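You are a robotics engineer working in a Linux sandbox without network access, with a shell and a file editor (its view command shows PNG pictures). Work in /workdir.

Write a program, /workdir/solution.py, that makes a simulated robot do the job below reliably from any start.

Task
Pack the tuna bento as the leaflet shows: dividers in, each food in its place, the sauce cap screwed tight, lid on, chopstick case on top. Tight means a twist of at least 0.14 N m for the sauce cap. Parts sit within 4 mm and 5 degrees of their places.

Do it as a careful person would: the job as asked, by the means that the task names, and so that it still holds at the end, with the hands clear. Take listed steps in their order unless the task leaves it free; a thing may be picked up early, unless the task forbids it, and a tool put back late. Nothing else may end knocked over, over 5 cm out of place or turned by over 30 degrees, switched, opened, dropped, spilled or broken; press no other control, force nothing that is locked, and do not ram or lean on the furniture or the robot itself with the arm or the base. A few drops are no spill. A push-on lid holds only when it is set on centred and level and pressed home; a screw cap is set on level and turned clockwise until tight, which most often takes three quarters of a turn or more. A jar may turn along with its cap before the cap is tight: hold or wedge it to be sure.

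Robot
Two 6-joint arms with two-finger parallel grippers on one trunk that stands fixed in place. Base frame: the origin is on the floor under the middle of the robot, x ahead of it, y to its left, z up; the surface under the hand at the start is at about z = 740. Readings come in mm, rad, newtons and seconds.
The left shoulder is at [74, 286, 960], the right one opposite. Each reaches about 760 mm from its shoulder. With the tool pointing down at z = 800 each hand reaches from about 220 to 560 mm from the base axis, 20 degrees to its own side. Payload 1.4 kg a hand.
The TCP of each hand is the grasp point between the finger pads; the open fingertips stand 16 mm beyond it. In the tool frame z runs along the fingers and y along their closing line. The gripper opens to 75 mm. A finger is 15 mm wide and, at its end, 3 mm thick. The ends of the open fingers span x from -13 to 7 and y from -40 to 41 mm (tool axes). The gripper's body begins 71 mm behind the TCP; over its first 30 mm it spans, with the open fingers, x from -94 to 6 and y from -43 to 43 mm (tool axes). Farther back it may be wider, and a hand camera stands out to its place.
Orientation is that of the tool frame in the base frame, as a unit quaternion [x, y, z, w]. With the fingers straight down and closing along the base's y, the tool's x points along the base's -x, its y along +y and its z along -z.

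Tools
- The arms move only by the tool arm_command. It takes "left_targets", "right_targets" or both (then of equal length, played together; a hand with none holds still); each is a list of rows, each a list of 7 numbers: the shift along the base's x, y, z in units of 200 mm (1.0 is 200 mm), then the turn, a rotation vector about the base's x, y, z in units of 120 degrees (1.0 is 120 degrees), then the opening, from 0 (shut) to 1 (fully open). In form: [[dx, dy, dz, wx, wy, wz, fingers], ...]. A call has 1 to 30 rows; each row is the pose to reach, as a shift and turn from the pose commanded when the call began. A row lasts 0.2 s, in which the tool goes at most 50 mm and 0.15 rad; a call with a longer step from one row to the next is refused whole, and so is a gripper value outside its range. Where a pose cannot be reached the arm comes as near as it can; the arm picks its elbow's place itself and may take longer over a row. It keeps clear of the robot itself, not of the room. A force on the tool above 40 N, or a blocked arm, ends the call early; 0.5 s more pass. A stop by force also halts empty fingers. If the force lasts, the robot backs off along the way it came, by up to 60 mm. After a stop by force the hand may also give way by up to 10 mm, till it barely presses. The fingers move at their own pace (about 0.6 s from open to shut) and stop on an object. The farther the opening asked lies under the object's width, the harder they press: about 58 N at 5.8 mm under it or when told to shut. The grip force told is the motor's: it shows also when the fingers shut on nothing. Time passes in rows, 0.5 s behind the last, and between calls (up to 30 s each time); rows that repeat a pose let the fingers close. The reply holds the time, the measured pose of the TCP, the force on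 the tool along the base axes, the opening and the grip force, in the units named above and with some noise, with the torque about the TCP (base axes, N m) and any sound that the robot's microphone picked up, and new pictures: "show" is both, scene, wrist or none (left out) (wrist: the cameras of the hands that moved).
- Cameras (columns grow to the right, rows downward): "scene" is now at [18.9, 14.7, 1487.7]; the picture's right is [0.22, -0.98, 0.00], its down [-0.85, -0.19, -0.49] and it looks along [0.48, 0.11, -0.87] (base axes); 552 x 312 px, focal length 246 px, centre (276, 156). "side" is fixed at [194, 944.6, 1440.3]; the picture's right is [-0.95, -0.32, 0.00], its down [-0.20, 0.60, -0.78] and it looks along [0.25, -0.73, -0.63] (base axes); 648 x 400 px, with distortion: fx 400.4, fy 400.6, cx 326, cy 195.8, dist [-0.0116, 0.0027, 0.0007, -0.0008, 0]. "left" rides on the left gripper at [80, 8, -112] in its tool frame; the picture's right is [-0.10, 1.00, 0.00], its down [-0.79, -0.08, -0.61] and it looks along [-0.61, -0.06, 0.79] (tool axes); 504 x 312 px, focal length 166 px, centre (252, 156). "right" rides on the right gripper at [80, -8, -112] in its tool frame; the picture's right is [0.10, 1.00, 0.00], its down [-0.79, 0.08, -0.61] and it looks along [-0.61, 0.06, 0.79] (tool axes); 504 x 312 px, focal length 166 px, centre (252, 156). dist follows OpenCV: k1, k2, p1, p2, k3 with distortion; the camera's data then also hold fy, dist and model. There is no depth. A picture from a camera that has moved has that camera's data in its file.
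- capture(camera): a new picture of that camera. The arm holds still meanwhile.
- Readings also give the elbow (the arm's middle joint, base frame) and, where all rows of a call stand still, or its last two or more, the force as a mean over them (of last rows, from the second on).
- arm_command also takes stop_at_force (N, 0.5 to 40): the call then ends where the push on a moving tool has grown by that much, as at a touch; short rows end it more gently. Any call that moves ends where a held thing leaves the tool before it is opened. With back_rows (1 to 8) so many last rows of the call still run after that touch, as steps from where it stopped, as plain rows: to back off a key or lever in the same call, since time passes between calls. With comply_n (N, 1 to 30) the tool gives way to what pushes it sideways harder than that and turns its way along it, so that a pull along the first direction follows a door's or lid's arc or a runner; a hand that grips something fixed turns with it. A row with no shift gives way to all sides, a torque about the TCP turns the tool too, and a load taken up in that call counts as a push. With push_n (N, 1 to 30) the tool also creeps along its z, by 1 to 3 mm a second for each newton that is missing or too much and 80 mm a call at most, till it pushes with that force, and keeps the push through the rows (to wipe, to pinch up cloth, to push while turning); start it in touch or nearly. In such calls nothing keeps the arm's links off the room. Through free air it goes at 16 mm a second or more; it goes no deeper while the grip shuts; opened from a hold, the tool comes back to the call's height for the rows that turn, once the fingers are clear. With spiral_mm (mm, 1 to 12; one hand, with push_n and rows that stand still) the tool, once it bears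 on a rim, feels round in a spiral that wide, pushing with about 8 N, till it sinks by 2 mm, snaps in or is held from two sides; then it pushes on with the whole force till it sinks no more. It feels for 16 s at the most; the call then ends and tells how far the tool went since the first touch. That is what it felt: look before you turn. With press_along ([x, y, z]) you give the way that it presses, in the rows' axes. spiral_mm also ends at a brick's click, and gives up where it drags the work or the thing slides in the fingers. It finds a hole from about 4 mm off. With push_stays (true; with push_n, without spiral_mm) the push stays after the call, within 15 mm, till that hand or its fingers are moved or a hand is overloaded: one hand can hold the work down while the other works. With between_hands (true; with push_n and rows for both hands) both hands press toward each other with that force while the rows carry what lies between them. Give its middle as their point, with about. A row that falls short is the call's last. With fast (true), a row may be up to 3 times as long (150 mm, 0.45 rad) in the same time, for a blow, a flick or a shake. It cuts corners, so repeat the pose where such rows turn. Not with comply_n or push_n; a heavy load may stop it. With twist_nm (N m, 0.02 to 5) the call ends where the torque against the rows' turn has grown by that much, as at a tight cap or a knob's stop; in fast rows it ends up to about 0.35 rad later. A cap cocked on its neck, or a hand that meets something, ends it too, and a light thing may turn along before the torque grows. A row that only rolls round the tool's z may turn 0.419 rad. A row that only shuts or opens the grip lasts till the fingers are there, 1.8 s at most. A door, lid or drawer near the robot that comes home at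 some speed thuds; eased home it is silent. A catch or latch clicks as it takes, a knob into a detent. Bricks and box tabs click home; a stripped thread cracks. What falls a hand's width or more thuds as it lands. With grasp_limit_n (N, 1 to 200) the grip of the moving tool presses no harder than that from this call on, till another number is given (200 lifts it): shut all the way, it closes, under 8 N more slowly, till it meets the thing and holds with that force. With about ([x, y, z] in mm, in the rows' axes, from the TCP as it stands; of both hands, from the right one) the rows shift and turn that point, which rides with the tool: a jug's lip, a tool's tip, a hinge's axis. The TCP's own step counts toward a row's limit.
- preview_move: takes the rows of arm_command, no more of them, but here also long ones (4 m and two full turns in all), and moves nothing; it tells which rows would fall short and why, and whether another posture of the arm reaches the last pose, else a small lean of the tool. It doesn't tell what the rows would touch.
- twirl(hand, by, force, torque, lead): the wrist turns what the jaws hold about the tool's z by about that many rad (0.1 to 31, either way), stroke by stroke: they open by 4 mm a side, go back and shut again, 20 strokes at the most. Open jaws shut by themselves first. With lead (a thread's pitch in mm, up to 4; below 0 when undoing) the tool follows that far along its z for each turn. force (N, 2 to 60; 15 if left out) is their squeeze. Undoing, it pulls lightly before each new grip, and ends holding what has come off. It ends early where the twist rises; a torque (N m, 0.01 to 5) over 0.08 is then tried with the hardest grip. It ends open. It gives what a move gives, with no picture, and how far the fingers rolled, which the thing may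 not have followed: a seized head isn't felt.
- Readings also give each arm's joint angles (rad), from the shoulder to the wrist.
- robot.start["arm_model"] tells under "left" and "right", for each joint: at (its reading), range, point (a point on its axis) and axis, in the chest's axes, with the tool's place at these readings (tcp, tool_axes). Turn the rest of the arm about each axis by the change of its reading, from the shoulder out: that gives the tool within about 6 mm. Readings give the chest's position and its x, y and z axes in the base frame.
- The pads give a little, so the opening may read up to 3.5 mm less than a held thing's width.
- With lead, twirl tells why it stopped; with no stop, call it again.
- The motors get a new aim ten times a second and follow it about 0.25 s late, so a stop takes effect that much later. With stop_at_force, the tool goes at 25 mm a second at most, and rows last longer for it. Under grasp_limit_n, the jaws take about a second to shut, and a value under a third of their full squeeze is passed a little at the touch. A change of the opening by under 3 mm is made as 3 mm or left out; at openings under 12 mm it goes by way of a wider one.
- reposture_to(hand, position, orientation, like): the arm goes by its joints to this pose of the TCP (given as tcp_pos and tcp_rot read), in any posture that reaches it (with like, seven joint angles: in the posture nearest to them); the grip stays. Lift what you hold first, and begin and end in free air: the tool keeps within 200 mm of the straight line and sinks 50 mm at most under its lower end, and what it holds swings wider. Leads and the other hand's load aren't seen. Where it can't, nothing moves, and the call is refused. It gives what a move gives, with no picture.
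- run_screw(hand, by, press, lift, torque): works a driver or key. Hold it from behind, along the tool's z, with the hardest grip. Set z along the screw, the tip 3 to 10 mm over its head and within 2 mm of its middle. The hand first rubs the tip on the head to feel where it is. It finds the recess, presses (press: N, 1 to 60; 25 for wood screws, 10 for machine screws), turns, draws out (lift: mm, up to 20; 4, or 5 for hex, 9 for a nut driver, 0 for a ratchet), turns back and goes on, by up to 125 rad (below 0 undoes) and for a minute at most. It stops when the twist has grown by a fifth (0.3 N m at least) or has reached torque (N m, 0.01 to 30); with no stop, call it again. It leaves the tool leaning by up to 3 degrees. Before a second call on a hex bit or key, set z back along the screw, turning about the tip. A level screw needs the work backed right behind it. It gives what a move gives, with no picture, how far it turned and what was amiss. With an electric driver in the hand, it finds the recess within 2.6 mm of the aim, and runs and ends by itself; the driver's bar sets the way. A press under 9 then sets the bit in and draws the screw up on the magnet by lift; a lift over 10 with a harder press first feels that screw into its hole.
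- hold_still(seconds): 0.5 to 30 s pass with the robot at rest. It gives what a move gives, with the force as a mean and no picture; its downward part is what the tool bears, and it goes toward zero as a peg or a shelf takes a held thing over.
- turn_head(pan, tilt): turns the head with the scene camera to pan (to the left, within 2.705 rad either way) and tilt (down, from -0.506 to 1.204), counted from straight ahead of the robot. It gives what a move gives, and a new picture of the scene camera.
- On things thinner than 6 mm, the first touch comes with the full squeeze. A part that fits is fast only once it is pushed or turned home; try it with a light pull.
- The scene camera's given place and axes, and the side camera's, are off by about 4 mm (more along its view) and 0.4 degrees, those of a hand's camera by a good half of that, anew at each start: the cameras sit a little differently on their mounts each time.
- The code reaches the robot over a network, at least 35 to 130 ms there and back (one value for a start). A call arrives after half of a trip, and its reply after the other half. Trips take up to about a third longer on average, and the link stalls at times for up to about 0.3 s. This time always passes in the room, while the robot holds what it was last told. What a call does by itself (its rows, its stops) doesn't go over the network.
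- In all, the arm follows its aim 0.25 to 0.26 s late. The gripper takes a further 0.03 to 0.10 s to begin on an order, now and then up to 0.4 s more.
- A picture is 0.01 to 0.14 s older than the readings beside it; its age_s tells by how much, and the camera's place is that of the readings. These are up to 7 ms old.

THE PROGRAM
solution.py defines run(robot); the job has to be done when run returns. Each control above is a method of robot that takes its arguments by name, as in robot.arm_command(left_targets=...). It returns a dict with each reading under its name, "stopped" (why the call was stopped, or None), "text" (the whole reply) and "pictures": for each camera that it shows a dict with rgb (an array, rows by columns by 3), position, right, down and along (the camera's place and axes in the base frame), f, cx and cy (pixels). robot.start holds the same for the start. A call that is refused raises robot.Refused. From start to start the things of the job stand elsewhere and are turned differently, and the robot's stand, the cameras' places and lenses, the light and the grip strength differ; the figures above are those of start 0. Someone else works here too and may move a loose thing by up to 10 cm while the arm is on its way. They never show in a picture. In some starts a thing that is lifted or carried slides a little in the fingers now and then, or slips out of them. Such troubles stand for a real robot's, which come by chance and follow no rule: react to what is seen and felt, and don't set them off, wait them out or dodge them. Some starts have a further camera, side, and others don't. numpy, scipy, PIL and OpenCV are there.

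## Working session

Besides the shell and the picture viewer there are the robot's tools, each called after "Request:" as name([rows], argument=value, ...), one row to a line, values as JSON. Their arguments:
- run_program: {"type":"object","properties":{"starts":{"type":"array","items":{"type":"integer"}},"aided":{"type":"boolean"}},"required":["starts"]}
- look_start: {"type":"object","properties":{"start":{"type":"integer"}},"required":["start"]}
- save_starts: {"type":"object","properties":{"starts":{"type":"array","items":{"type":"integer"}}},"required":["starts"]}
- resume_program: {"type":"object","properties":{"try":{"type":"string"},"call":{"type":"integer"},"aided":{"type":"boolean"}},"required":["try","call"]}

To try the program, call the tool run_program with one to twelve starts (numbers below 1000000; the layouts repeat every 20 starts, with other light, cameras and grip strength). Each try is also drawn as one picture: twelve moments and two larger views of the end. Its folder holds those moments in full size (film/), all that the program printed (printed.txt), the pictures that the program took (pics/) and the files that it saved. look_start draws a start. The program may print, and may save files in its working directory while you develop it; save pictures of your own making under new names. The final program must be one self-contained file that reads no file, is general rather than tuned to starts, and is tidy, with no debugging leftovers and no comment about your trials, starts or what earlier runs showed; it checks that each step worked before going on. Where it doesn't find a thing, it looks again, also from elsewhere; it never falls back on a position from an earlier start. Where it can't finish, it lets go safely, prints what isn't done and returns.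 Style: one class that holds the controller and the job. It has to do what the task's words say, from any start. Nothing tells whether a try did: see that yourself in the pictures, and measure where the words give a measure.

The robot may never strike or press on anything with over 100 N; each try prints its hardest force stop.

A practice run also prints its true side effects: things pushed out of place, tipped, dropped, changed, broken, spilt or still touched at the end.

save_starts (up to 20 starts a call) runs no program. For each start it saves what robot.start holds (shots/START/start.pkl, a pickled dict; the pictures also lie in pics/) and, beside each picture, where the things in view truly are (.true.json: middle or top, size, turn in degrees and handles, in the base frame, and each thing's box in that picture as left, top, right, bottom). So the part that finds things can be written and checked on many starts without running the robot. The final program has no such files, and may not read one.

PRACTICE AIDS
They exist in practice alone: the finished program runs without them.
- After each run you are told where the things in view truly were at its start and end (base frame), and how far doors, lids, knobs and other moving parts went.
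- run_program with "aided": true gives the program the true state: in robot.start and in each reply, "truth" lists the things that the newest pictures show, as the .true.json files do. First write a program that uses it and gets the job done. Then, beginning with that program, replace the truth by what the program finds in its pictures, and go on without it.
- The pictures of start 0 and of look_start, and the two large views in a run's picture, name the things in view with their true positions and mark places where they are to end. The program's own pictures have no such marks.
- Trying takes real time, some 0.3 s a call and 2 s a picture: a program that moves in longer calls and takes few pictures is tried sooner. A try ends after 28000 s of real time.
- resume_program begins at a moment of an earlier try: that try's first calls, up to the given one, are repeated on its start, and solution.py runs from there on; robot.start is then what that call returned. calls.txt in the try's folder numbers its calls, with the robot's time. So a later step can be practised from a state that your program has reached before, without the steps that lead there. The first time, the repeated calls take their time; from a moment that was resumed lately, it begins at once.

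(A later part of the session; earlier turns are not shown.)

```bash
cd /workdir && cat src/20_class.py src/25_track.py
```

```text
# ---------------------------------------------------------------- the controller and the job

KINDS = (['box', 'lid', 'case', 'long divider'] + ['short divider'] * 2 + ['tuna'] * 3 + ['omelette'] * 2
         + ['rice ball'] * 2 + ['ginger cup', 'bean cup'] + ['roll'] * 2 + ['pot', 'cap'])
PARKED = {'left': np.array([1.25, -0.15, 1.5, 1.4, 0, 0]), 'right': np.array([-0.15, -0.4, 1.3, 1.4, 0, 0])}
JOINT_LEVER = np.array([400, 450, 450, 250, 180, 120])
# How far a joint may jump as it breaks loose, backward and forward.
JOINT_JOLT = np.array([[2, 9, 5, 4, 2.5, 2.5], [2, 5, 5, 4, 2.5, 2.5]]) / 1e3
JOINT_CHOICES = np.c_[tuple(grid(*[[0, 1]] * 6))][1:]


class BentoPacker:
    def __init__(self, robot):
        self.robot = robot
        self.rng = np.random.default_rng(0)
        self.arms = {hand: SimpleNamespace(q=None, goal=None, command=None, slack=np.zeros(6), errors=ERROR_MEAN.copy(),
                                           width=75.0, opening=75.0, margin=45, hold=0, sliding=None, lifted=None,
                                           gaps=[], rows=np.arange(36) + 36 * k)
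                     for k, hand in enumerate(SIDE)}
        self.things = [SimpleNamespace(number=k, kind=kind, shape=SHAPES[kind], pose=None, holder=None, origin=None,
                                       place=None, seated=False, doubtful=False, tumbled=False, ambiguous=False,
                                       heading=np.zeros(3), shunned=[], rows=np.arange(6) + 72 + 6 * k)
                       for k, kind in enumerate(KINDS)]
        self.box, self.lid, self.case, *self.dividers = self.things[:6]
        self.pot, self.cap = self.things[-2:]
        self.cov = np.diag(np.r_[ERROR_SPREAD, ERROR_SPREAD, np.zeros(6 * len(KINDS))]**2)
        self.gains, self.fixtures, self.floors, self.board, self.leaflet = {}, [], [], None, None
        self.front, self.examined, self.packed, self.tight = np.eye(4), None, [], False
        self.take_readings(robot.start)

    # ------------------------------------------------------------ moving the arms

    def take_readings(self, reply):
        for hand, arm in self.arms.items():
            angles, side = reply[hand + '_joint angles'], SIDE[hand]
            tool = forward(hand, [-side * angles[0], angles[1], angles[3], angles[4],
                                  side * (angles[5] - np.pi / 2), side * angles[6]])
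            tool[:3, 3] = reply[hand + '_tcp_pos']
            self.joints_moved(arm, inverse(hand, tool))
            arm.width = reply[hand + '_width']
        return reply

    def joints_moved(self, arm, q):
        """Follows the joints' play; the wandering part of the errors is forgotten with the way covered."""
        if arm.q is not None:
            moved = np.sign(q - arm.q) * np.maximum(abs(q - arm.q) - 0.0015, 0)
            arm.slack = np.clip(arm.slack + moved / 0.003, -1, 1)
            kept, rows = np.exp(-norm(moved) / 0.6 - 0.2 * np.minimum(abs(moved) / 0.01, 1)), arm.rows[WANDER]
            arm.errors[WANDER] *= kept
            self.cov[rows] *= kept[:, None]
            self.cov[:, rows] *= kept
            self.cov[rows, rows] += (1 - kept**2) * ERROR_SPREAD[WANDER]**2
        arm.q = q
        if arm.command is None:
            arm.goal = q

    def tool(self, hand):
        arm = self.arms[hand]
        return true_tool(hand, arm.q, arm.slack, arm.errors)

    def joints_for(self, hand, tools):
        """The readings at which the tool truly has these poses, coming from where the arm is."""
        arm, q = self.arms[hand], inverse(hand, tools)
        for _ in range(3):
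            slack = np.clip(arm.slack + (q - arm.q) / 0.006, -1, 1)
            q = inverse(hand, forward(hand, q) @ inv(true_tool(hand, q, slack, arm.errors)) @ tools)
        return q

    def regain_command(self, hand):
        """Rows count from the commanded pose, which is unknown at the start and after a stop: set it anew."""
        arm = self.arms[hand]
        q = np.clip(arm.q, JOINT_LOW, JOINT_HIGH)
        tool = forward(hand, q - JOINT_SINK)
        arm.command, arm.goal = q, q
        try:
            self.take_readings(self.robot.reposture_to(hand=hand, position=tool[:3, 3].tolist(),
                                                       orientation=Rotation.from_matrix(tool[:3, :3]).as_quat().tolist()))
        except self.robot.Refused:
            arm.command = arm.q + JOINT_SINK

    def play(self, hand, commands, opening=None, **options):
        """Runs the arm through these joint commands; returns the last reply, or None if it was stopped."""
        arm = self.arms[hand]
        if arm.command is None:
            self.regain_command(hand)
        arm.opening = arm.opening if opening is None else float(np.clip(opening, 0, 75))
        dense = [arm.command]
        for q in commands:
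            step = untwist(inv(forward(hand, dense[-1])) @ forward(hand, q))
            count = int(max(norm(step[:3]) / 44, norm(step[3:]) / 0.135, abs(q - dense[-1]).max() / 0.15)) + 1
            dense += list(np.linspace(dense[-1], q, count + 1)[1:])
        for first in range(1, len(dense), 30):
            start, tools = (forward(hand, q - JOINT_SINK) for q in (arm.command, dense[first:first + 30]))
            rows = np.c_[(tools - start)[:, :3, 3] / 200, untwist(tools @ inv(start))[:, 3:] / (120 * DEG),
                         np.full(len(tools), arm.opening / 75)]
            reply = self.take_readings(self.robot.arm_command(**{hand + '_targets': rows.tolist()}, **options))
            arm.command = dense[first + len(tools) - 1]
            if reply['stopped'] or 'push_n' in options or any('out of reach' in key for key in reply):
                for each in self.arms.values():
                    each.command, each.goal = None, each.q
                reply = None
                break
        self.check_hold(hand)
        return reply

    def check_hold(self, hand):
        arm, thing = self.arms[hand], self.held(hand)
        if thing is not None and arm.width < arm.hold:
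            pose = self.where(thing)
            self.assume(thing, shift(z=BOARD_Z + thing.shape.half[2] - pose[2, 3]) @ pose, np.eye(6))
            thing.doubtful = thing.tumbled = True
            thing.ambiguous = thing.kind == 'rice ball'
            raise RuntimeError(f'the {thing.kind} slipped out of the fingers')

    def follow(self, hand, path, opening=None, rest=2, **options):
        """Follows a path of readings, each joint led by as much as friction holds it back."""
        arm = self.arms[hand]
        if arm.command is None:
            self.regain_command(hand)
        path = np.vstack([arm.goal, path])
        lag = friction_lag(hand, path)
        lead, commands = np.clip((arm.command - arm.goal) / lag[0], -1, 1), []
        for k in range(1, len(path)):
            lead = np.clip(lead + (path[k] - path[k - 1]) / 0.004, -1, 1)
            commands.append(path[k] + lead * lag[k])
        arm.goal = path[-1]
        return self.play(hand, commands + commands[-1:] * rest, opening, **options)

    def sweep(self, hand, way, pace):
        """A path by the joints through these angles, which slows down towards each of them."""
        path = [self.arms[hand].goal]
        for goal in way:
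            start = path[-1]
            step = untwist(inv(forward(hand, start)) @ forward(hand, goal))
            count = max(norm(step[:3]) / 34, norm(step[3:]) / 0.11, abs(goal - start).max() / 0.11) / pace
            if count > 0.05:
                share = np.r_[np.linspace(0, 1 - 0.4 / max(count, 1), int(count) + 2)[1:], 1]
                path += list(start + share[:, None] * (goal - start))
        return path[1:] + path[-1:]

    def miss(self, hand, target):
        return untwist(inv(self.tool(hand)) @ target)

    def settle(self, hand, target, tolerance, tries=6):
        """Works the tool up to this pose against the joints' friction, moving as few joints as will do."""
        arm, tolerance = self.arms[hand], np.array(tolerance)
        for _ in range(tries):
            miss = self.miss(hand, target) / tolerance
            if arm.command is None or abs(miss).max() < 1:
                break
            slopes = (untwist(inv(forward(hand, arm.q)) @ forward(hand, arm.q + 1e-5 * np.eye(6))) / tolerance).T * 1e5
            some = slopes * JOINT_CHOICES[:, None]
            ways = np.linalg.solve(np.swapaxes(some, 1, 2) @ some + 400 * np.eye(6), (miss @ some)[..., None])[..., 0]
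            jolt = (JOINT_CHOICES * (norm(slopes, axis=0) * JOINT_JOLT[(ways > 0) * 1, np.arange(6)])**2).sum(1)
            way = ways[np.argmin(((ways @ slopes.T - miss)**2).sum(1) + 0.4 * jolt)]
            sign = np.sign(way)
            lag = friction_lag(hand, arm.q)
            lead = np.clip(sign * (arm.command - arm.q) + np.maximum(0.002, 0.6 * abs(way)),
                           lag + arm.errors[12:18] * (1 - sign * arm.slack) + abs(way), 1.4 * lag + 0.012 + abs(way))
            self.play(hand, [np.where(sign, arm.q + sign * lead, arm.command)] * 3)
        self.relax(hand)

    def relax(self, hand):
        """Takes the strain off joints that stick far behind their command, lest they jump later."""
        arm = self.arms[hand]
        lag = friction_lag(hand, arm.q)
        if arm.command is not None and (abs(arm.command - arm.q) > 1.15 * lag).any():
            self.play(hand, [np.clip(arm.command, arm.q - 0.7 * lag, arm.q + 0.7 * lag)])
        arm.goal = arm.q

    # ------------------------------------------------------------ seeing

    def view_of(self, camera, picture):
        view = make_view(picture)
        if camera in self.arms:
            arm = self.arms[camera]
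            tool = view.pose @ inv(CAMERA_MOUNT[camera])
            arm.gaps.append((forward(camera, arm.q) - tool)[:3, 3])
            self.joints_moved(arm, inverse(camera, shift(*np.median(arm.gaps[-41:], 0)) @ tool))
            view.hand, view.q, view.slack = camera, arm.q, arm.slack
            mask_hand(view, arm.width)
        spots = np.c_[tuple(grid(np.linspace(-0.9, 0.9, 30), np.linspace(-0.95, 0.95, 70), [1]))] * BOARD_HALF
        board = shift(470, 80, BOARD_Z - 5) if self.board is None else self.board
        pixels, seen = look_up(view, project(view, carry(inv(self.camera(view)) @ board, spots)))
        balance = board_balance(pixels[seen])
        if balance is not None:
            self.gains.setdefault(camera, []).append(balance)
        develop(view, picture['rgb'], np.median(self.gains.get(camera, [np.ones(3)])[-9:], 0))
        return view

    def picture(self, hand):
        """A view from the hand's camera, taken again if the arm had not yet come to rest."""
        for _ in range(3):
            before = self.arms[hand].q
            view = self.view_of(hand, self.robot.capture(camera=hand)['pictures'][hand])
            if abs(view.q - before).max() < 0.01:
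                break
        return view

    def camera(self, view):
        if view.hand is None:
            return view.pose
        errors = self.arms[view.hand].errors
        return true_tool(view.hand, view.q, view.slack, errors) @ true_mount(view.hand, errors)

    def frame(self, holder):
        """A thing's pose is kept in the frame of what holds it: a hand, the box, or None for the room."""
        return np.eye(4) if holder is None else self.where(self.box) if holder == 'box' else self.tool(holder)

    def where(self, thing):
        return self.frame(thing.holder) @ thing.pose

    def known(self, without=()):
        return [thing for thing in self.things if thing.pose is not None and thing not in without
                and (thing.holder != 'box' or self.box.pose is not None)]

    def blocks(self, frame=np.eye(4), without=()):
        """The boxes that stand for all known things but these, in this frame."""
        known = self.known(without)
        into = [shift(*-thing.shape.boxes[:, 0].T) @ inv(self.where(thing)) @ frame for thing in known]
        return (np.concatenate(into + [np.zeros((0, 4, 4))]),
                np.concatenate([thing.shape.boxes[:, 1] for thing in known] + [np.zeros((0, 3))]))

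    def spread(self, thing, pose, sideways, up, tilt, yaw):
        """Covariance in a thing's own frame, from spreads along and about the room's axes."""
        yaw = yaw if thing.shape.period or tilt_of(pose) > 1 else 0
        axes = np.kron(np.eye(2), pose[:3, :3])
        return axes.T @ np.diag(np.square([sideways, sideways, up, tilt, tilt, yaw])) @ axes

    def assume(self, thing, pose, cov, holder=None):
        """Starts a thing's estimate afresh from its pose in the room."""
        thing.pose, thing.holder = inv(self.frame(holder)) @ pose, holder
        self.cov[thing.rows], self.cov[:, thing.rows] = 0, 0
        self.cov[np.ix_(thing.rows, thing.rows)] = cov

    def loosen(self, thing, sideways, up=0.0, tilt=0.0, yaw=0.0):
        self.cov[np.ix_(thing.rows, thing.rows)] += self.spread(thing, self.where(thing), sideways, up, tilt, yaw)

    def expect(self, view, thing, change=np.zeros(84)):
        """The thing's pose in the camera's frame, and its slopes by the arms' errors, the box's pose and its own."""
        changes = change + np.vstack([np.zeros(84), 1e-5 * np.eye(84)])
        errors = {hand: arm.errors + changes[:, arm.rows] for hand, arm in self.arms.items()}
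        camera = true_tool(view.hand, view.q, view.slack, errors[view.hand]) @ true_mount(view.hand, errors[view.hand])
        frame = np.eye(4)
        if thing.holder == 'box':
            frame = self.where(self.box) @ twist(changes[:, self.box.rows])
        elif thing.holder:
            arm = self.arms[thing.holder]
            frame = true_tool(thing.holder, arm.q, arm.slack, errors[thing.holder])
        poses = inv(camera) @ frame @ thing.pose @ twist(changes[:, 78:])
        return poses[0], untwist(inv(poses[0]) @ poses[1:]).T / 1e-5

    def fuse(self, view, thing, seen, info):
        """Kalman update with a pose seen by a hand's camera.  Returns how unlikely it was, or None if it is refused."""
        rows = np.r_[:78, thing.rows]
        ray, (depth, tilt) = inv(seen)[:3, 3], (0.5, 0.15) if thing.holder == view.hand else (0.05, 0.04)
        noise = np.diag(np.square([0.15] * 3 + [tilt if thing.shape.small else 0.2 / thing.shape.half.max()] * 3))
        noise[:3, :3] += np.outer(ray, ray) * depth**2 * thing.shape.small
        change = np.zeros(len(self.cov))
        for _ in range(3):
            expected, slopes = self.expect(view, thing, change[rows])
            news = untwist(inv(expected) @ seen) + slopes @ change[rows]
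            shared = self.cov[:, rows] @ slopes.T
            narrowing = np.eye(6) + info @ (1.01 * slopes @ shared[rows] + noise)
            trust = np.linalg.solve(narrowing, info)
            change = shared @ trust @ news
        if news @ trust @ news > 35:
            return None
        self.cov = self.cov - shared @ trust @ shared.T
        self.cov = (self.cov + self.cov.T) / 2
        for arm in self.arms.values():
            arm.errors = arm.errors + change[arm.rows]
        for other in self.things:
            if other.pose is not None:
                other.pose = other.pose @ twist(change[other.rows])
        return news @ trust @ news + np.linalg.slogdet(narrowing)[1]

    def observe(self, view, thing):
        """Looks for the thing where it is expected and takes in what the view shows.

        Returns how well the view bears the estimate out, or 0 if the thing isn't there.
        """
        rows, shape = np.r_[:78, thing.rows], thing.shape
        pose, slopes = self.expect(view, thing)
        cov = slopes @ self.cov[np.ix_(rows, rows)] @ slopes.T
        blocks = self.blocks(self.camera(view), [thing])
        if thing.holder == view.hand and self.arms[view.hand].width > 18:
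            view = SimpleNamespace(**{**vars(view), 'free': np.ones_like(view.free)})
        blur = np.sqrt(np.trace(cov[:3, :3]) + np.trace(cov[3:, 3:]) * shape.half.max()**2)
        start, _, share = search(view, shape, pose, cov, blocks, self.rng, int(np.clip(2 * np.log(blur), 0, 7)))
        if blur > 8:
            cov = cov * (8 / blur)**2 + np.diag(np.square([1.5] * 3 + [0.015] * 3))
        starts = [(start, (3, 2, 2) if shape.small or blur < 4 else (8, 5, 3, 2, 2))] + [(pose, (5, 3, 2, 2))] * shape.small
        seen, info, found = max((fit_edges(view, shape, each, 4 * cov, blocks, reaches) for each, reaches in starts),
                                key=lambda fit: fit[2])
        self.stats = share, found, start, seen
        veiled = thing is self.box and self.lid.holder == view.hand
        if found < (0.16 if veiled else 0.55 if share < 0.2 else 0.4 if shape.small else 0.3):
            return 0
        surprise = self.fuse(view, thing, seen, info)
        return 0 if surprise is None else found * np.exp(-surprise / 70)

    def choose(self, views, thing, ways):
        """Keeps that one of the ways (pose, covariance) for the thing which the views bear out best, if any."""
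        def snapshot():
            return self.cov.copy(), [each.pose for each in self.things], [arm.errors for arm in self.arms.values()]

        def restore(cov, poses, errors):
            self.cov = cov.copy()
            for each, pose in zip(self.things, poses):
                each.pose = pose
            for arm, values in zip(self.arms.values(), errors):
                arm.errors = values

        trials = [(0, snapshot())]
        for pose, cov in ways:
            self.assume(thing, pose, cov, thing.holder)
            trials.append((sum(self.observe(view, thing) for view in views), snapshot()))
            restore(*trials[0][1])
        merit, state = max(trials, key=lambda trial: trial[0])
        restore(*state)
        self.merits = [trial[0] for trial in trials]
        return merit > 0.3 * len(views)

    def shown(self, view, thing):
        """The share of the thing's outline that ought to show in the view."""
        camera = self.camera(view)
        points = carry(inv(camera) @ self.where(thing), corner_points(thing.shape) * [1, 1, 0] + [0, 0, thing.shape.half[2]])
        free = look_up(view, project(view, points))[1] & (points[:, 2] > 30)
        return np.mean(free & ~hidden(np.zeros(3), points, self.blocks(camera, [thing])))
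```

```bash
cd /workdir && cat src/27_find.py src/30_plan.py
```

```text
    # ------------------------------------------------------------ finding

    def in_box(self, points):
        if self.box.pose is None or self.box.holder:
            return np.zeros(points.shape[:-1], bool)
        local = (points[..., :2] - self.box.pose[:2, 3]) @ self.box.pose[:2, :2]
        return (abs(local) < self.box.shape.half[:2]).all(-1)

    def box_level(self):
        """The height at which things rest within the box's outline: on its floor, or on its lid."""
        return BOARD_Z + 27.5 + (FLOOR_Z if self.box.kind == 'box' else LID_Z - 1)

    def beyond_board(self, points):
        """How far these points lie outside the board's edge."""
        local = (points[..., :2] - self.board[:2, 3]) @ self.board[:2, :2]
        return (abs(local) - BOARD_HALF[:2]).max(-1)

    def outward(self, point):
        return unit(self.beyond_board(point + np.eye(3)) - self.beyond_board(point))

    def resting(self, thing, pose, height):
        """The ways in which the thing may rest at about this place and turn: poses, each with its covariance."""
        sideways, yaw = 4 + thing.shape.half.max() / 30, min(0.2, 5 / thing.shape.half.max())
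        at = lambda level: shift(z=level + height - pose[2, 3]) @ pose
        flat = lambda level, up, tilt: (at(level), self.spread(thing, pose, sideways, up, tilt, yaw))
        if self.board is None:
            return [flat(BOARD_Z, 3, 0.025)]
        if thing is not self.box and self.in_box(pose[:3, 3]):
            floor = self.box_level()
            return [flat(floor, 0.5, 0.01), flat(floor + 6, 5, 0.3), flat(floor + 24, 8, 0.3)]
        beyond = self.beyond_board(pose[:3, 3])
        if not thing.shape.small:
            corners = self.beyond_board(carry(pose, corner_points(thing.shape, 50)))
            if corners.max() < 0 or corners.min() > 10:
                return [flat(BOARD_Z if beyond < 0 else TABLE_Z, 0.5, 0.003)]
            return [flat(BOARD_Z - 1 if beyond < 0 else TABLE_Z + 3, 2, 0.025)]
        outward = self.outward(pose[:3, 3])
        reach = (corner_points(thing.shape) @ pose[:3, :3].T @ outward).max()
        ways = [flat(BOARD_Z, 0.7, 0.01)] * bool(beyond < 8) + [flat(TABLE_Z, 0.7, 0.01)] * bool(beyond > reach - 8)
        edge, axis = shift(*(pose[:3, 3] - beyond * outward)[:2], BOARD_Z), np.cross([0, 0, 1], outward)
        for spans in ((1.25, 1.12), (1.65, 1.4)) * bool(-2 < beyond < reach + 16):
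            leaning, steeper = (edge @ twist(np.r_[0, 0, 0, np.arcsin(min(10 / (span * reach), 0.8)) * axis])
                                @ shift(*(span - 1) * reach * outward - pose[:3, 3] + [0, 0, height]) @ pose
                                for span in spans)
            step = untwist(inv(leaning) @ steeper)
            ways.append((leaning, self.spread(thing, leaning, 3.5, 1, 0.02, yaw) + np.outer(step, step)))
        return ways

    def variants(self, thing, pose, count):
        """The ways in which the thing may rest at about this pose, on any of its sides, lying in so many directions."""
        place, ways = shift(*pose[:2, 3]) @ turn(2, np.arctan2(-pose[0, 1], pose[1, 1])), []
        for way, (rest, height) in enumerate(resting_turns(thing.kind, thing.tumbled)):
            if not way or thing.tumbled or self.beyond_board(pose[:3, 3]) > 0:
                directions = 1 if abs(rest[2, 2]) > 0.5 else 2 if thing.shape.period else count
                for yaw in np.arange(directions) * 2 * np.pi / directions:
                    ways += self.resting(thing, place @ turn(2, yaw) @ rest, height)[:2 if way else None]
        return ways

    def rated(self, sights, thing, pose, cov):
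        """The best pose near this one, with how much the views that show it best speak for it."""
        def clarity(view, to_camera, _):
            points = carry(to_camera @ pose, thing.shape.points[::8])
            return np.mean(look_up(view, project(view, points))[1] * (points[:, 2] > 30))**3 / norm(points.mean(0))

        fits, weights = [], np.array([clarity(*sight) for sight in sights])
        for k in np.argsort(-weights)[:min(3, (weights > 0.3 * weights.max()).sum())]:
            view, to_camera, blocks = sights[k]
            seen, area, share = search(view, thing.shape, to_camera @ pose, cov, blocks, self.rng)
            fits.append((weights[k], area, share, outline_share(view, thing.shape, seen, blocks), inv(to_camera) @ seen))
        if not fits:
            return SimpleNamespace(outline=0)
        weights, *figures, poses = (np.array(column) for column in zip(*fits))
        area, share, outline = np.average(figures, 1, weights)
        pose = poses[np.argmax(weights * figures[2] * figures[1])]
        return SimpleNamespace(kind=thing.kind, pose=pose, cov=cov, share=share, outline=outline,
                               merit=area * share * outline * (0.8 if tilt_of(pose) > 1 else 1))

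    def candidates(self, views, thing, region, count):
        """Where in the region (least x and y, greatest x and y) a thing of this kind may be, the likeliest first."""
        sights, found = [], []
        ground = np.stack(np.meshgrid(np.arange(*region[::2], CELL), np.arange(*region[1::2], CELL), BOARD_Z,
                                      indexing='ij'), -1)[:, :, 0]
        if thing.shape.small:
            ground[..., 2] += (TABLE_Z - BOARD_Z) * (self.beyond_board(ground) / 20).clip(0, 1)
        ground[self.in_box(ground), 2] = self.box_level()
        for view in views:
            camera = self.camera(view)
            into, half = blocks = self.blocks(camera, [thing])
            mask = (half[:, :2].min(1) < 50) | (not thing.shape.small)
            into, half = into[mask], half[mask]
            if self.leaflet:
                into, half = np.r_[into, [inv(self.leaflet[0]) @ camera]], np.r_[half, [self.leaflet[1]]]
            sights.append((covered(view, (into, half)), inv(camera), blocks))
        for way, (rest, height) in enumerate(resting_turns(thing.kind, thing.tumbled)):
            top = ground + [0, 0, 2 * height - 4 if thing.shape.small else height]
            for match in matches(sights, thing.shape, rest, top, count):
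                if not way or thing.tumbled or self.beyond_board(match[:3, 3]) > 0:
                    found += [self.rated(sights, thing, *each) for each in self.variants(thing, match, 2)]
        found = [each for each in found if each.outline > 0.3 and each.share * each.outline > 0.06]
        return sorted(found, key=lambda each: -each.merit)

    def identify(self, views, things, region):
        """Gives these things the free places that suit them best in the views; returns those that got none."""
        missing, found = list(things), []
        for thing in missing:
            if thing.pose is not None:
                rolled = thing.kind == 'rice ball' and tilt_of(self.where(thing)) > 1
                thing.heading, thing.ambiguous = self.where(thing)[:3, 2 * rolled], thing.ambiguous or rolled
            thing.pose, thing.holder = None, None
        for kind in sorted({thing.kind for thing in missing}):
            alike = [thing for thing in missing if thing.kind == kind]
            found += self.candidates(views, alike[0], region, len(alike) + 3)
        for each in sorted(found, key=lambda each: -each.merit):
            thing = next((thing for thing in missing if thing.kind == each.kind), None)
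            if thing is not None:
                core = carry(each.pose, corner_points(thing.shape) * 0.5)
                if distances(core, self.solids(room=False)).min() > 0:
                    inside = thing is not self.box and self.in_box(each.pose[:3, 3])
                    flip = turn(2, thing.shape.period * (each.pose[:3, 0] @ thing.heading < 0))
                    axes = np.kron(np.eye(2), flip[:3, :3])
                    self.assume(thing, each.pose @ flip, axes.T @ each.cov @ axes, 'box' if inside else None)
                    self.noted(thing, each, found)
                    missing = [other for other in missing if other is not thing]
        return missing

    def noted(self, thing, each, found):
        pass

    def look_over(self, hand, points, heights, count):
        """Pictures that show these points from near by and from several sides."""
        self.use(hand)
        arm, views = self.arms[hand], []
        tools, shows = self.outlooks(hand, points, heights)
        eyes = (tools @ CAMERA_MOUNT[hand])[:, :3, 3]
        rays, q = points - eyes[:, None], self.joints_for(hand, tools)
        worth = shows * np.minimum(160 / norm(rays, axis=2), 1) * (-4 * unit(rays)[..., 2] - 2.5).clip(0, 1)
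        rays = unit(rays)
        for _ in range(3 * count):
            gain = lambda some: worth[some].sum(1) * (1 - 0.08 * abs(q[some] - arm.q).max(1))
            best = np.argsort(-gain(np.arange(len(q))))[:40]
            if len(views) == count or not worth[best].any():
                break
            blocks = self.blocks(without=[thing for thing in self.things if thing.shape.small])
            clear = self.clearance(tools[best], self.bulk(hand, 75)) > arm.margin
            worth[best] *= clear[:, None] * ~np.array([hidden(eye, points, blocks) for eye in eyes[best]])
            best = best[np.argmax(gain(best))]
            if worth[best].any() and self.travel(hand, q[best], 75):
                views.append(self.picture(hand))
                self.take_bearings(views[-1])
                worth *= np.where(worth[best] > 0, 0.6 * (1 - (rays * rays[best]).sum(2).clip(0)**6), 1)
            worth[best] = 0
        return views

    def take_bearings(self, view):
        """Whatever large things the view shows keep the arm's errors known."""
        for thing in self.known():
            near = norm((self.where(thing) - self.camera(view))[:3, 3]) < (650 if thing is self.box else 330)
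            if near and not (thing.shape.small or thing.doubtful or thing.holder) and self.shown(view, thing) > 0.5:
                self.observe(view, thing)

    def nearer_hand(self, point):
        return 'left' if point[1] > 0 else 'right'

    def look_for(self, thing, point, radius, count):
        """Looks for the thing within this radius of the point."""
        extent, low = (radius, 800) if thing.shape.small else (radius + 100, 890)
        spots = np.c_[tuple(grid(*(np.linspace(-0.7, 0.7, 4) * extent + point[k] for k in (0, 1)), [BOARD_Z + 25]))]
        views = self.look_over(self.nearer_hand(point), spots, (low, low + 60 + radius / 2), count)
        if not views or self.identify(views, [thing], np.r_[point[:2] - radius, point[:2] + radius]):
            return False
        ways = self.variants(thing, self.where(thing), 12)
        thing.doubtful, self.examined = not self.choose(views, thing, ways), thing
        return not thing.doubtful

    def table_views(self, count):
        """Pictures of the whole working area, and that area's bounds."""
        x, y = self.board[:2, 3]
        region = np.array([x - 210, y - 560, x + 230, y + 680])
        spots = np.c_[tuple(grid(np.arange(*region[::2], 55), np.arange(*region[1::2], 55), [BOARD_Z + 15]))]
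        sides = {'left': spots[:, 1] > y - 60, 'right': spots[:, 1] < y}
        return [view for hand in SIDE for view in self.look_over(hand, spots[sides[hand]], (900, 1010), count)], region

    def locate(self, thing, far=True):
        """Makes sure where a doubtful thing is: from near by, then round about, then all over the table."""
        if thing.holder in SIDE or thing.pose is not None and not thing.doubtful:
            return
        if far and self.held('left') is not None and not self.held('left').shape.small:
            self.unload('left')
        if thing.pose is not None:
            point = self.where(thing)[:3, 3]
            if thing.shape.small and self.look_for(thing, point, 30, 2):
                return
            if not self.look_for(thing, point, 140, 3):
                thing.pose = None
            elif not thing.shape.small:
                return
        for _ in range(2):
            if thing.pose is None and far:
                views, region = self.table_views(5)
                self.identify(views, [thing], region)
            if thing.pose is not None and self.look_for(thing, self.where(thing)[:3, 3], 30, 2):
                return
            thing.pose = None
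        raise RuntimeError(f'the {thing.kind} is not to be found')

    def survey(self):
        """Finds the box and the dividers' rack from the head, learns the arms' errors there, then finds the rest."""
        for hand in SIDE:
            self.park(hand)
        rack = SimpleNamespace(kind='rack', shape=SHAPES['rack'], tumbled=False)
        for pan, tilt in ((0.1, 1.05), (0.4, 0.95), (-0.2, 0.95), (0.1, 0.8)):
            views = [self.view_of('scene', self.robot.turn_head(pan=pan, tilt=tilt)['pictures']['scene'])]
            if not self.identify(views, [self.box], (200, -400, 800, 600)):
                racks = self.candidates(views, rack, (200, -400, 800, 600), 4)
                if racks:
                    break
        else:
            raise RuntimeError('the box and the dividers are not to be found')
        slot = shift(*racks[0].pose[:2, 3], BOARD_Z + 17) @ turn(2, wrap(yaw_of(racks[0].pose) + np.pi / 2, np.pi))
        self.set_room(slot @ shift(38))
        pose = slot @ shift(38) @ turn(2, np.pi / 2)
        self.assume(self.dividers[0], pose, self.spread(self.dividers[0], pose, 9, 0.5, 0.004, 0.02))
        self.assume(self.box, *self.resting(self.box, self.box.pose, 27.5)[0])
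        self.loosen(self.box, 3)
        for hand in SIDE:
            self.calibrate(hand)
            self.set_room(self.dividers[0].pose @ turn(2, -np.pi / 2))
            for divider, y in zip(self.dividers[1:], (38, 76)):
                pose = self.dividers[0].pose @ shift(y=y)
                self.assume(divider, pose, self.spread(divider, pose, 3, 0.5, 0.004, 0.015))
        views, region = self.table_views(5)
        self.identify(views, [self.lid, self.case], region)
        self.identify(views, [thing for thing in self.things if thing.shape.small], region)
        for thing in self.known([self.box] + self.dividers):
            thing.doubtful = self.beyond_board(thing.pose[:3, 3]) > -14
            across = thing.pose[:3, 0] @ self.outward(thing.pose[:3, 3])
            if thing.kind == 'rice ball' and thing.doubtful and abs(across) > 0.45:
                self.assume(thing, *self.resting(thing, levelled(thing.shape, thing.pose)[0] @ turn(2, np.pi * (across < 0)), 14.5)[0])
                thing.ambiguous = True

    # ------------------------------------------------------------ keeping clear

    def solids(self, without=(), floor=True, room=True):
        solids = self.fixtures + self.floors * floor if room else []
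        for thing in self.known(without):
            if thing.holder not in SIDE:
                pose, shape = self.where(thing), thing.shape
                corner = 0 if shape.period else shape.half[0]
                solids += [(pose @ shift(*middle), half, corner) for middle, half in [*shape.boxes, *shape.panes]]
        return solids

    def clearance(self, tools, balls, without=(), floor=True):
        return (distances(carry(tools, balls[:, :3]), self.solids(without, floor)) - balls[:, 3]).min(-1)

    def held(self, hand):
        return next((thing for thing in self.things if thing.holder == hand), None)

    def bulk(self, hand, opening):
        """Balls for the hand with what it holds."""
        thing, balls = self.held(hand), hand_points(opening, 8)
        if thing is None:
            balls = np.r_[balls, hand_points(opening / 3, 12)[:-len(BODY_POINTS)]]
        else:
            load = carry(thing.pose, corner_points(thing.shape))
            balls = np.r_[balls, np.c_[load, np.full(len(load), 12 * (thing is self.box))]]
        return balls

    def rough_joints(self, hand, tools):
        errors = self.arms[hand].errors
        return inverse(hand, tools) - errors[:6] - errors[6:12] * [0, 10, 5, 1, 0, 0]

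    def awkwardness(self, hand, tools):
        """How near these poses are to the ends of the arm's reach; infinite beyond them.  A stretched arm shakes."""
        q = self.rough_joints(hand, tools)
        margin = joint_margin(q)
        stretch = np.interp(q[..., 2], [0.52, 0.68, 0.9], [8, 0.6, 0])
        return np.where(margin > 0.07, (0.3 - margin).clip(0) * 4 + stretch, np.inf)

    def route(self, hand, goal, balls, margin):
        """Joint angles to pass on the way to these, so that the hand keeps clear; None if there are none."""
        arm = self.arms[hand]
        ends = np.array([arm.goal, goal])
        tools = true_tool(hand, ends, 0, arm.errors)
        room = np.minimum(self.clearance(tools, balls), margin)
        inward = unit([60, 300 * SIDE[hand]] - tools[:, :2, 3])
        ways = [ends]
        for rise, pull in sorted(zip(*grid([0, 20, 45, 75, 110, 160, 220], [0, 40, 100, 170])), key=sum):
            raised = shift(*(pull * inward).T, tools[:, 2, 3].max() + rise - tools[:, 2, 3]) @ tools
            above = np.clip(self.joints_for(hand, raised), JOINT_LOW + 0.05, JOINT_HIGH - 0.05)
            ways.append(np.r_[ends[:1], above, ends[1:]])
        for way in ways:
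            path = np.vstack([np.linspace(a, b, int((abs(b - a) * JOINT_LEVER).sum() / 15) + 2)
                              for a, b in zip(way, way[1:])])
            gone = np.r_[0, np.cumsum(norm(np.diff(path, axis=0) * JOINT_LEVER, axis=1))]
            needed = np.minimum(np.minimum(room[0] + 0.15 * gone, room[1] + 0.15 * (gone[-1] - gone)), margin) - 2
            if (self.clearance(true_tool(hand, path, 0, arm.errors), balls) > needed).all():
                return way[1:]
        return None

    def travel(self, hand, goal, opening=None):
        """Takes the arm to these joint angles through free air."""
        arm = self.arms[hand]
        for _ in range(3):
            if arm.command is None:
                self.regain_command(hand)
            width = arm.width if self.held(hand) else max(arm.width, opening or 0)
            way = self.route(hand, goal, self.bulk(hand, width), arm.margin)
            if way is None:
                return False
            pace, opening = (0.6, None) if self.held(hand) else (1.0, opening)
            if self.follow(hand, self.sweep(hand, way, pace), opening):
                return True
        return False

    def slide(self, hand, tool, speed=60, rest=2, **options):
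        """Moves the tool straight to this pose, at about so many mm a second."""
        arm = self.arms[hand]
        if arm.command is None:
            self.regain_command(hand)
        path = self.joints_for(hand, straight(true_tool(hand, arm.goal, arm.slack, arm.errors), tool, speed / 5))
        if joint_margin(path[-1]) < -0.01:
            return None
        return self.follow(hand, np.clip(path, JOINT_LOW, JOINT_HIGH), rest=rest, **options)

    def park(self, hand):
        if abs(self.arms[hand].q - PARKED[hand]).max() > 0.1:
            self.travel(hand, PARKED[hand], 75)

    def use(self, hand):
        """Gets the other arm out of this one's way."""
        for other in SIDE:
            if other != hand:
                self.park(other)

    # ------------------------------------------------------------ choosing views

    def outlooks(self, hand, points, heights, count=9000):
        """Random poses in reach near these points, and which points each one's camera sees beside the fingers."""
        draw = lambda low, high: self.rng.uniform(low, high, count)
        x, y, _ = points[self.rng.integers(len(points), size=count)].T
        reach = heights[1] - BOARD_Z
        tools = (shift(x + draw(-reach - 60, reach / 2), y + draw(-reach - 60, reach + 60), draw(*heights))
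                 @ turn(2, draw(-np.pi, np.pi)) @ turn(0, draw(-0.4, 0.4)) @ turn(1, draw(-0.7, 0.5)) @ FLIP)
        tools = tools[self.awkwardness(hand, tools) < 1]
        return tools, in_sight(hand, tools, points)

    def calibrate(self, hand, count=7):
        """Learns the arm's errors from views of the box's rim in postures that differ much."""
        self.use(hand)
        arm, visited = self.arms[hand], [self.arms[hand].q]
        for _ in range(2 * count):
            rim = carry(self.box.pose, corner_points(self.box.shape, 60))
            tools, shows = self.outlooks(hand, rim[rim[:, 2] > self.box.pose[2, 3]], (850, 1000), 14000)
            best = np.argsort(-shows.mean(1), kind='stable')[:150]
            best = best[self.clearance(tools[best], self.bulk(hand, 75)) > arm.margin]
            share = shows[best].mean(1)
            q = self.joints_for(hand, tools[best[share >= min(0.75, 0.9 * share.max(initial=0))]])
            novelty = norm((q[:, None] - np.array(visited)) * [2, 1.5, 1.5, 2, 2, 0.6], axis=2).min(1)
            goal = q[np.argmax(novelty - 0.2 * abs(q - arm.q).max(1))]
            if self.travel(hand, goal, 75):
                view = self.picture(hand)
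                if self.observe(view, self.box):
                    visited.append(goal)
                    arm.margin = max(15, 45 - 8 * (len(visited) - 1))
                    if len(visited) > 4 and self.shown(view, self.dividers[0]) > 0.7:
                        self.observe(view, self.dividers[0])
            if len(visited) > count:
                return
        raise RuntimeError(f'the {hand} hand does not see the box where it is expected')
```

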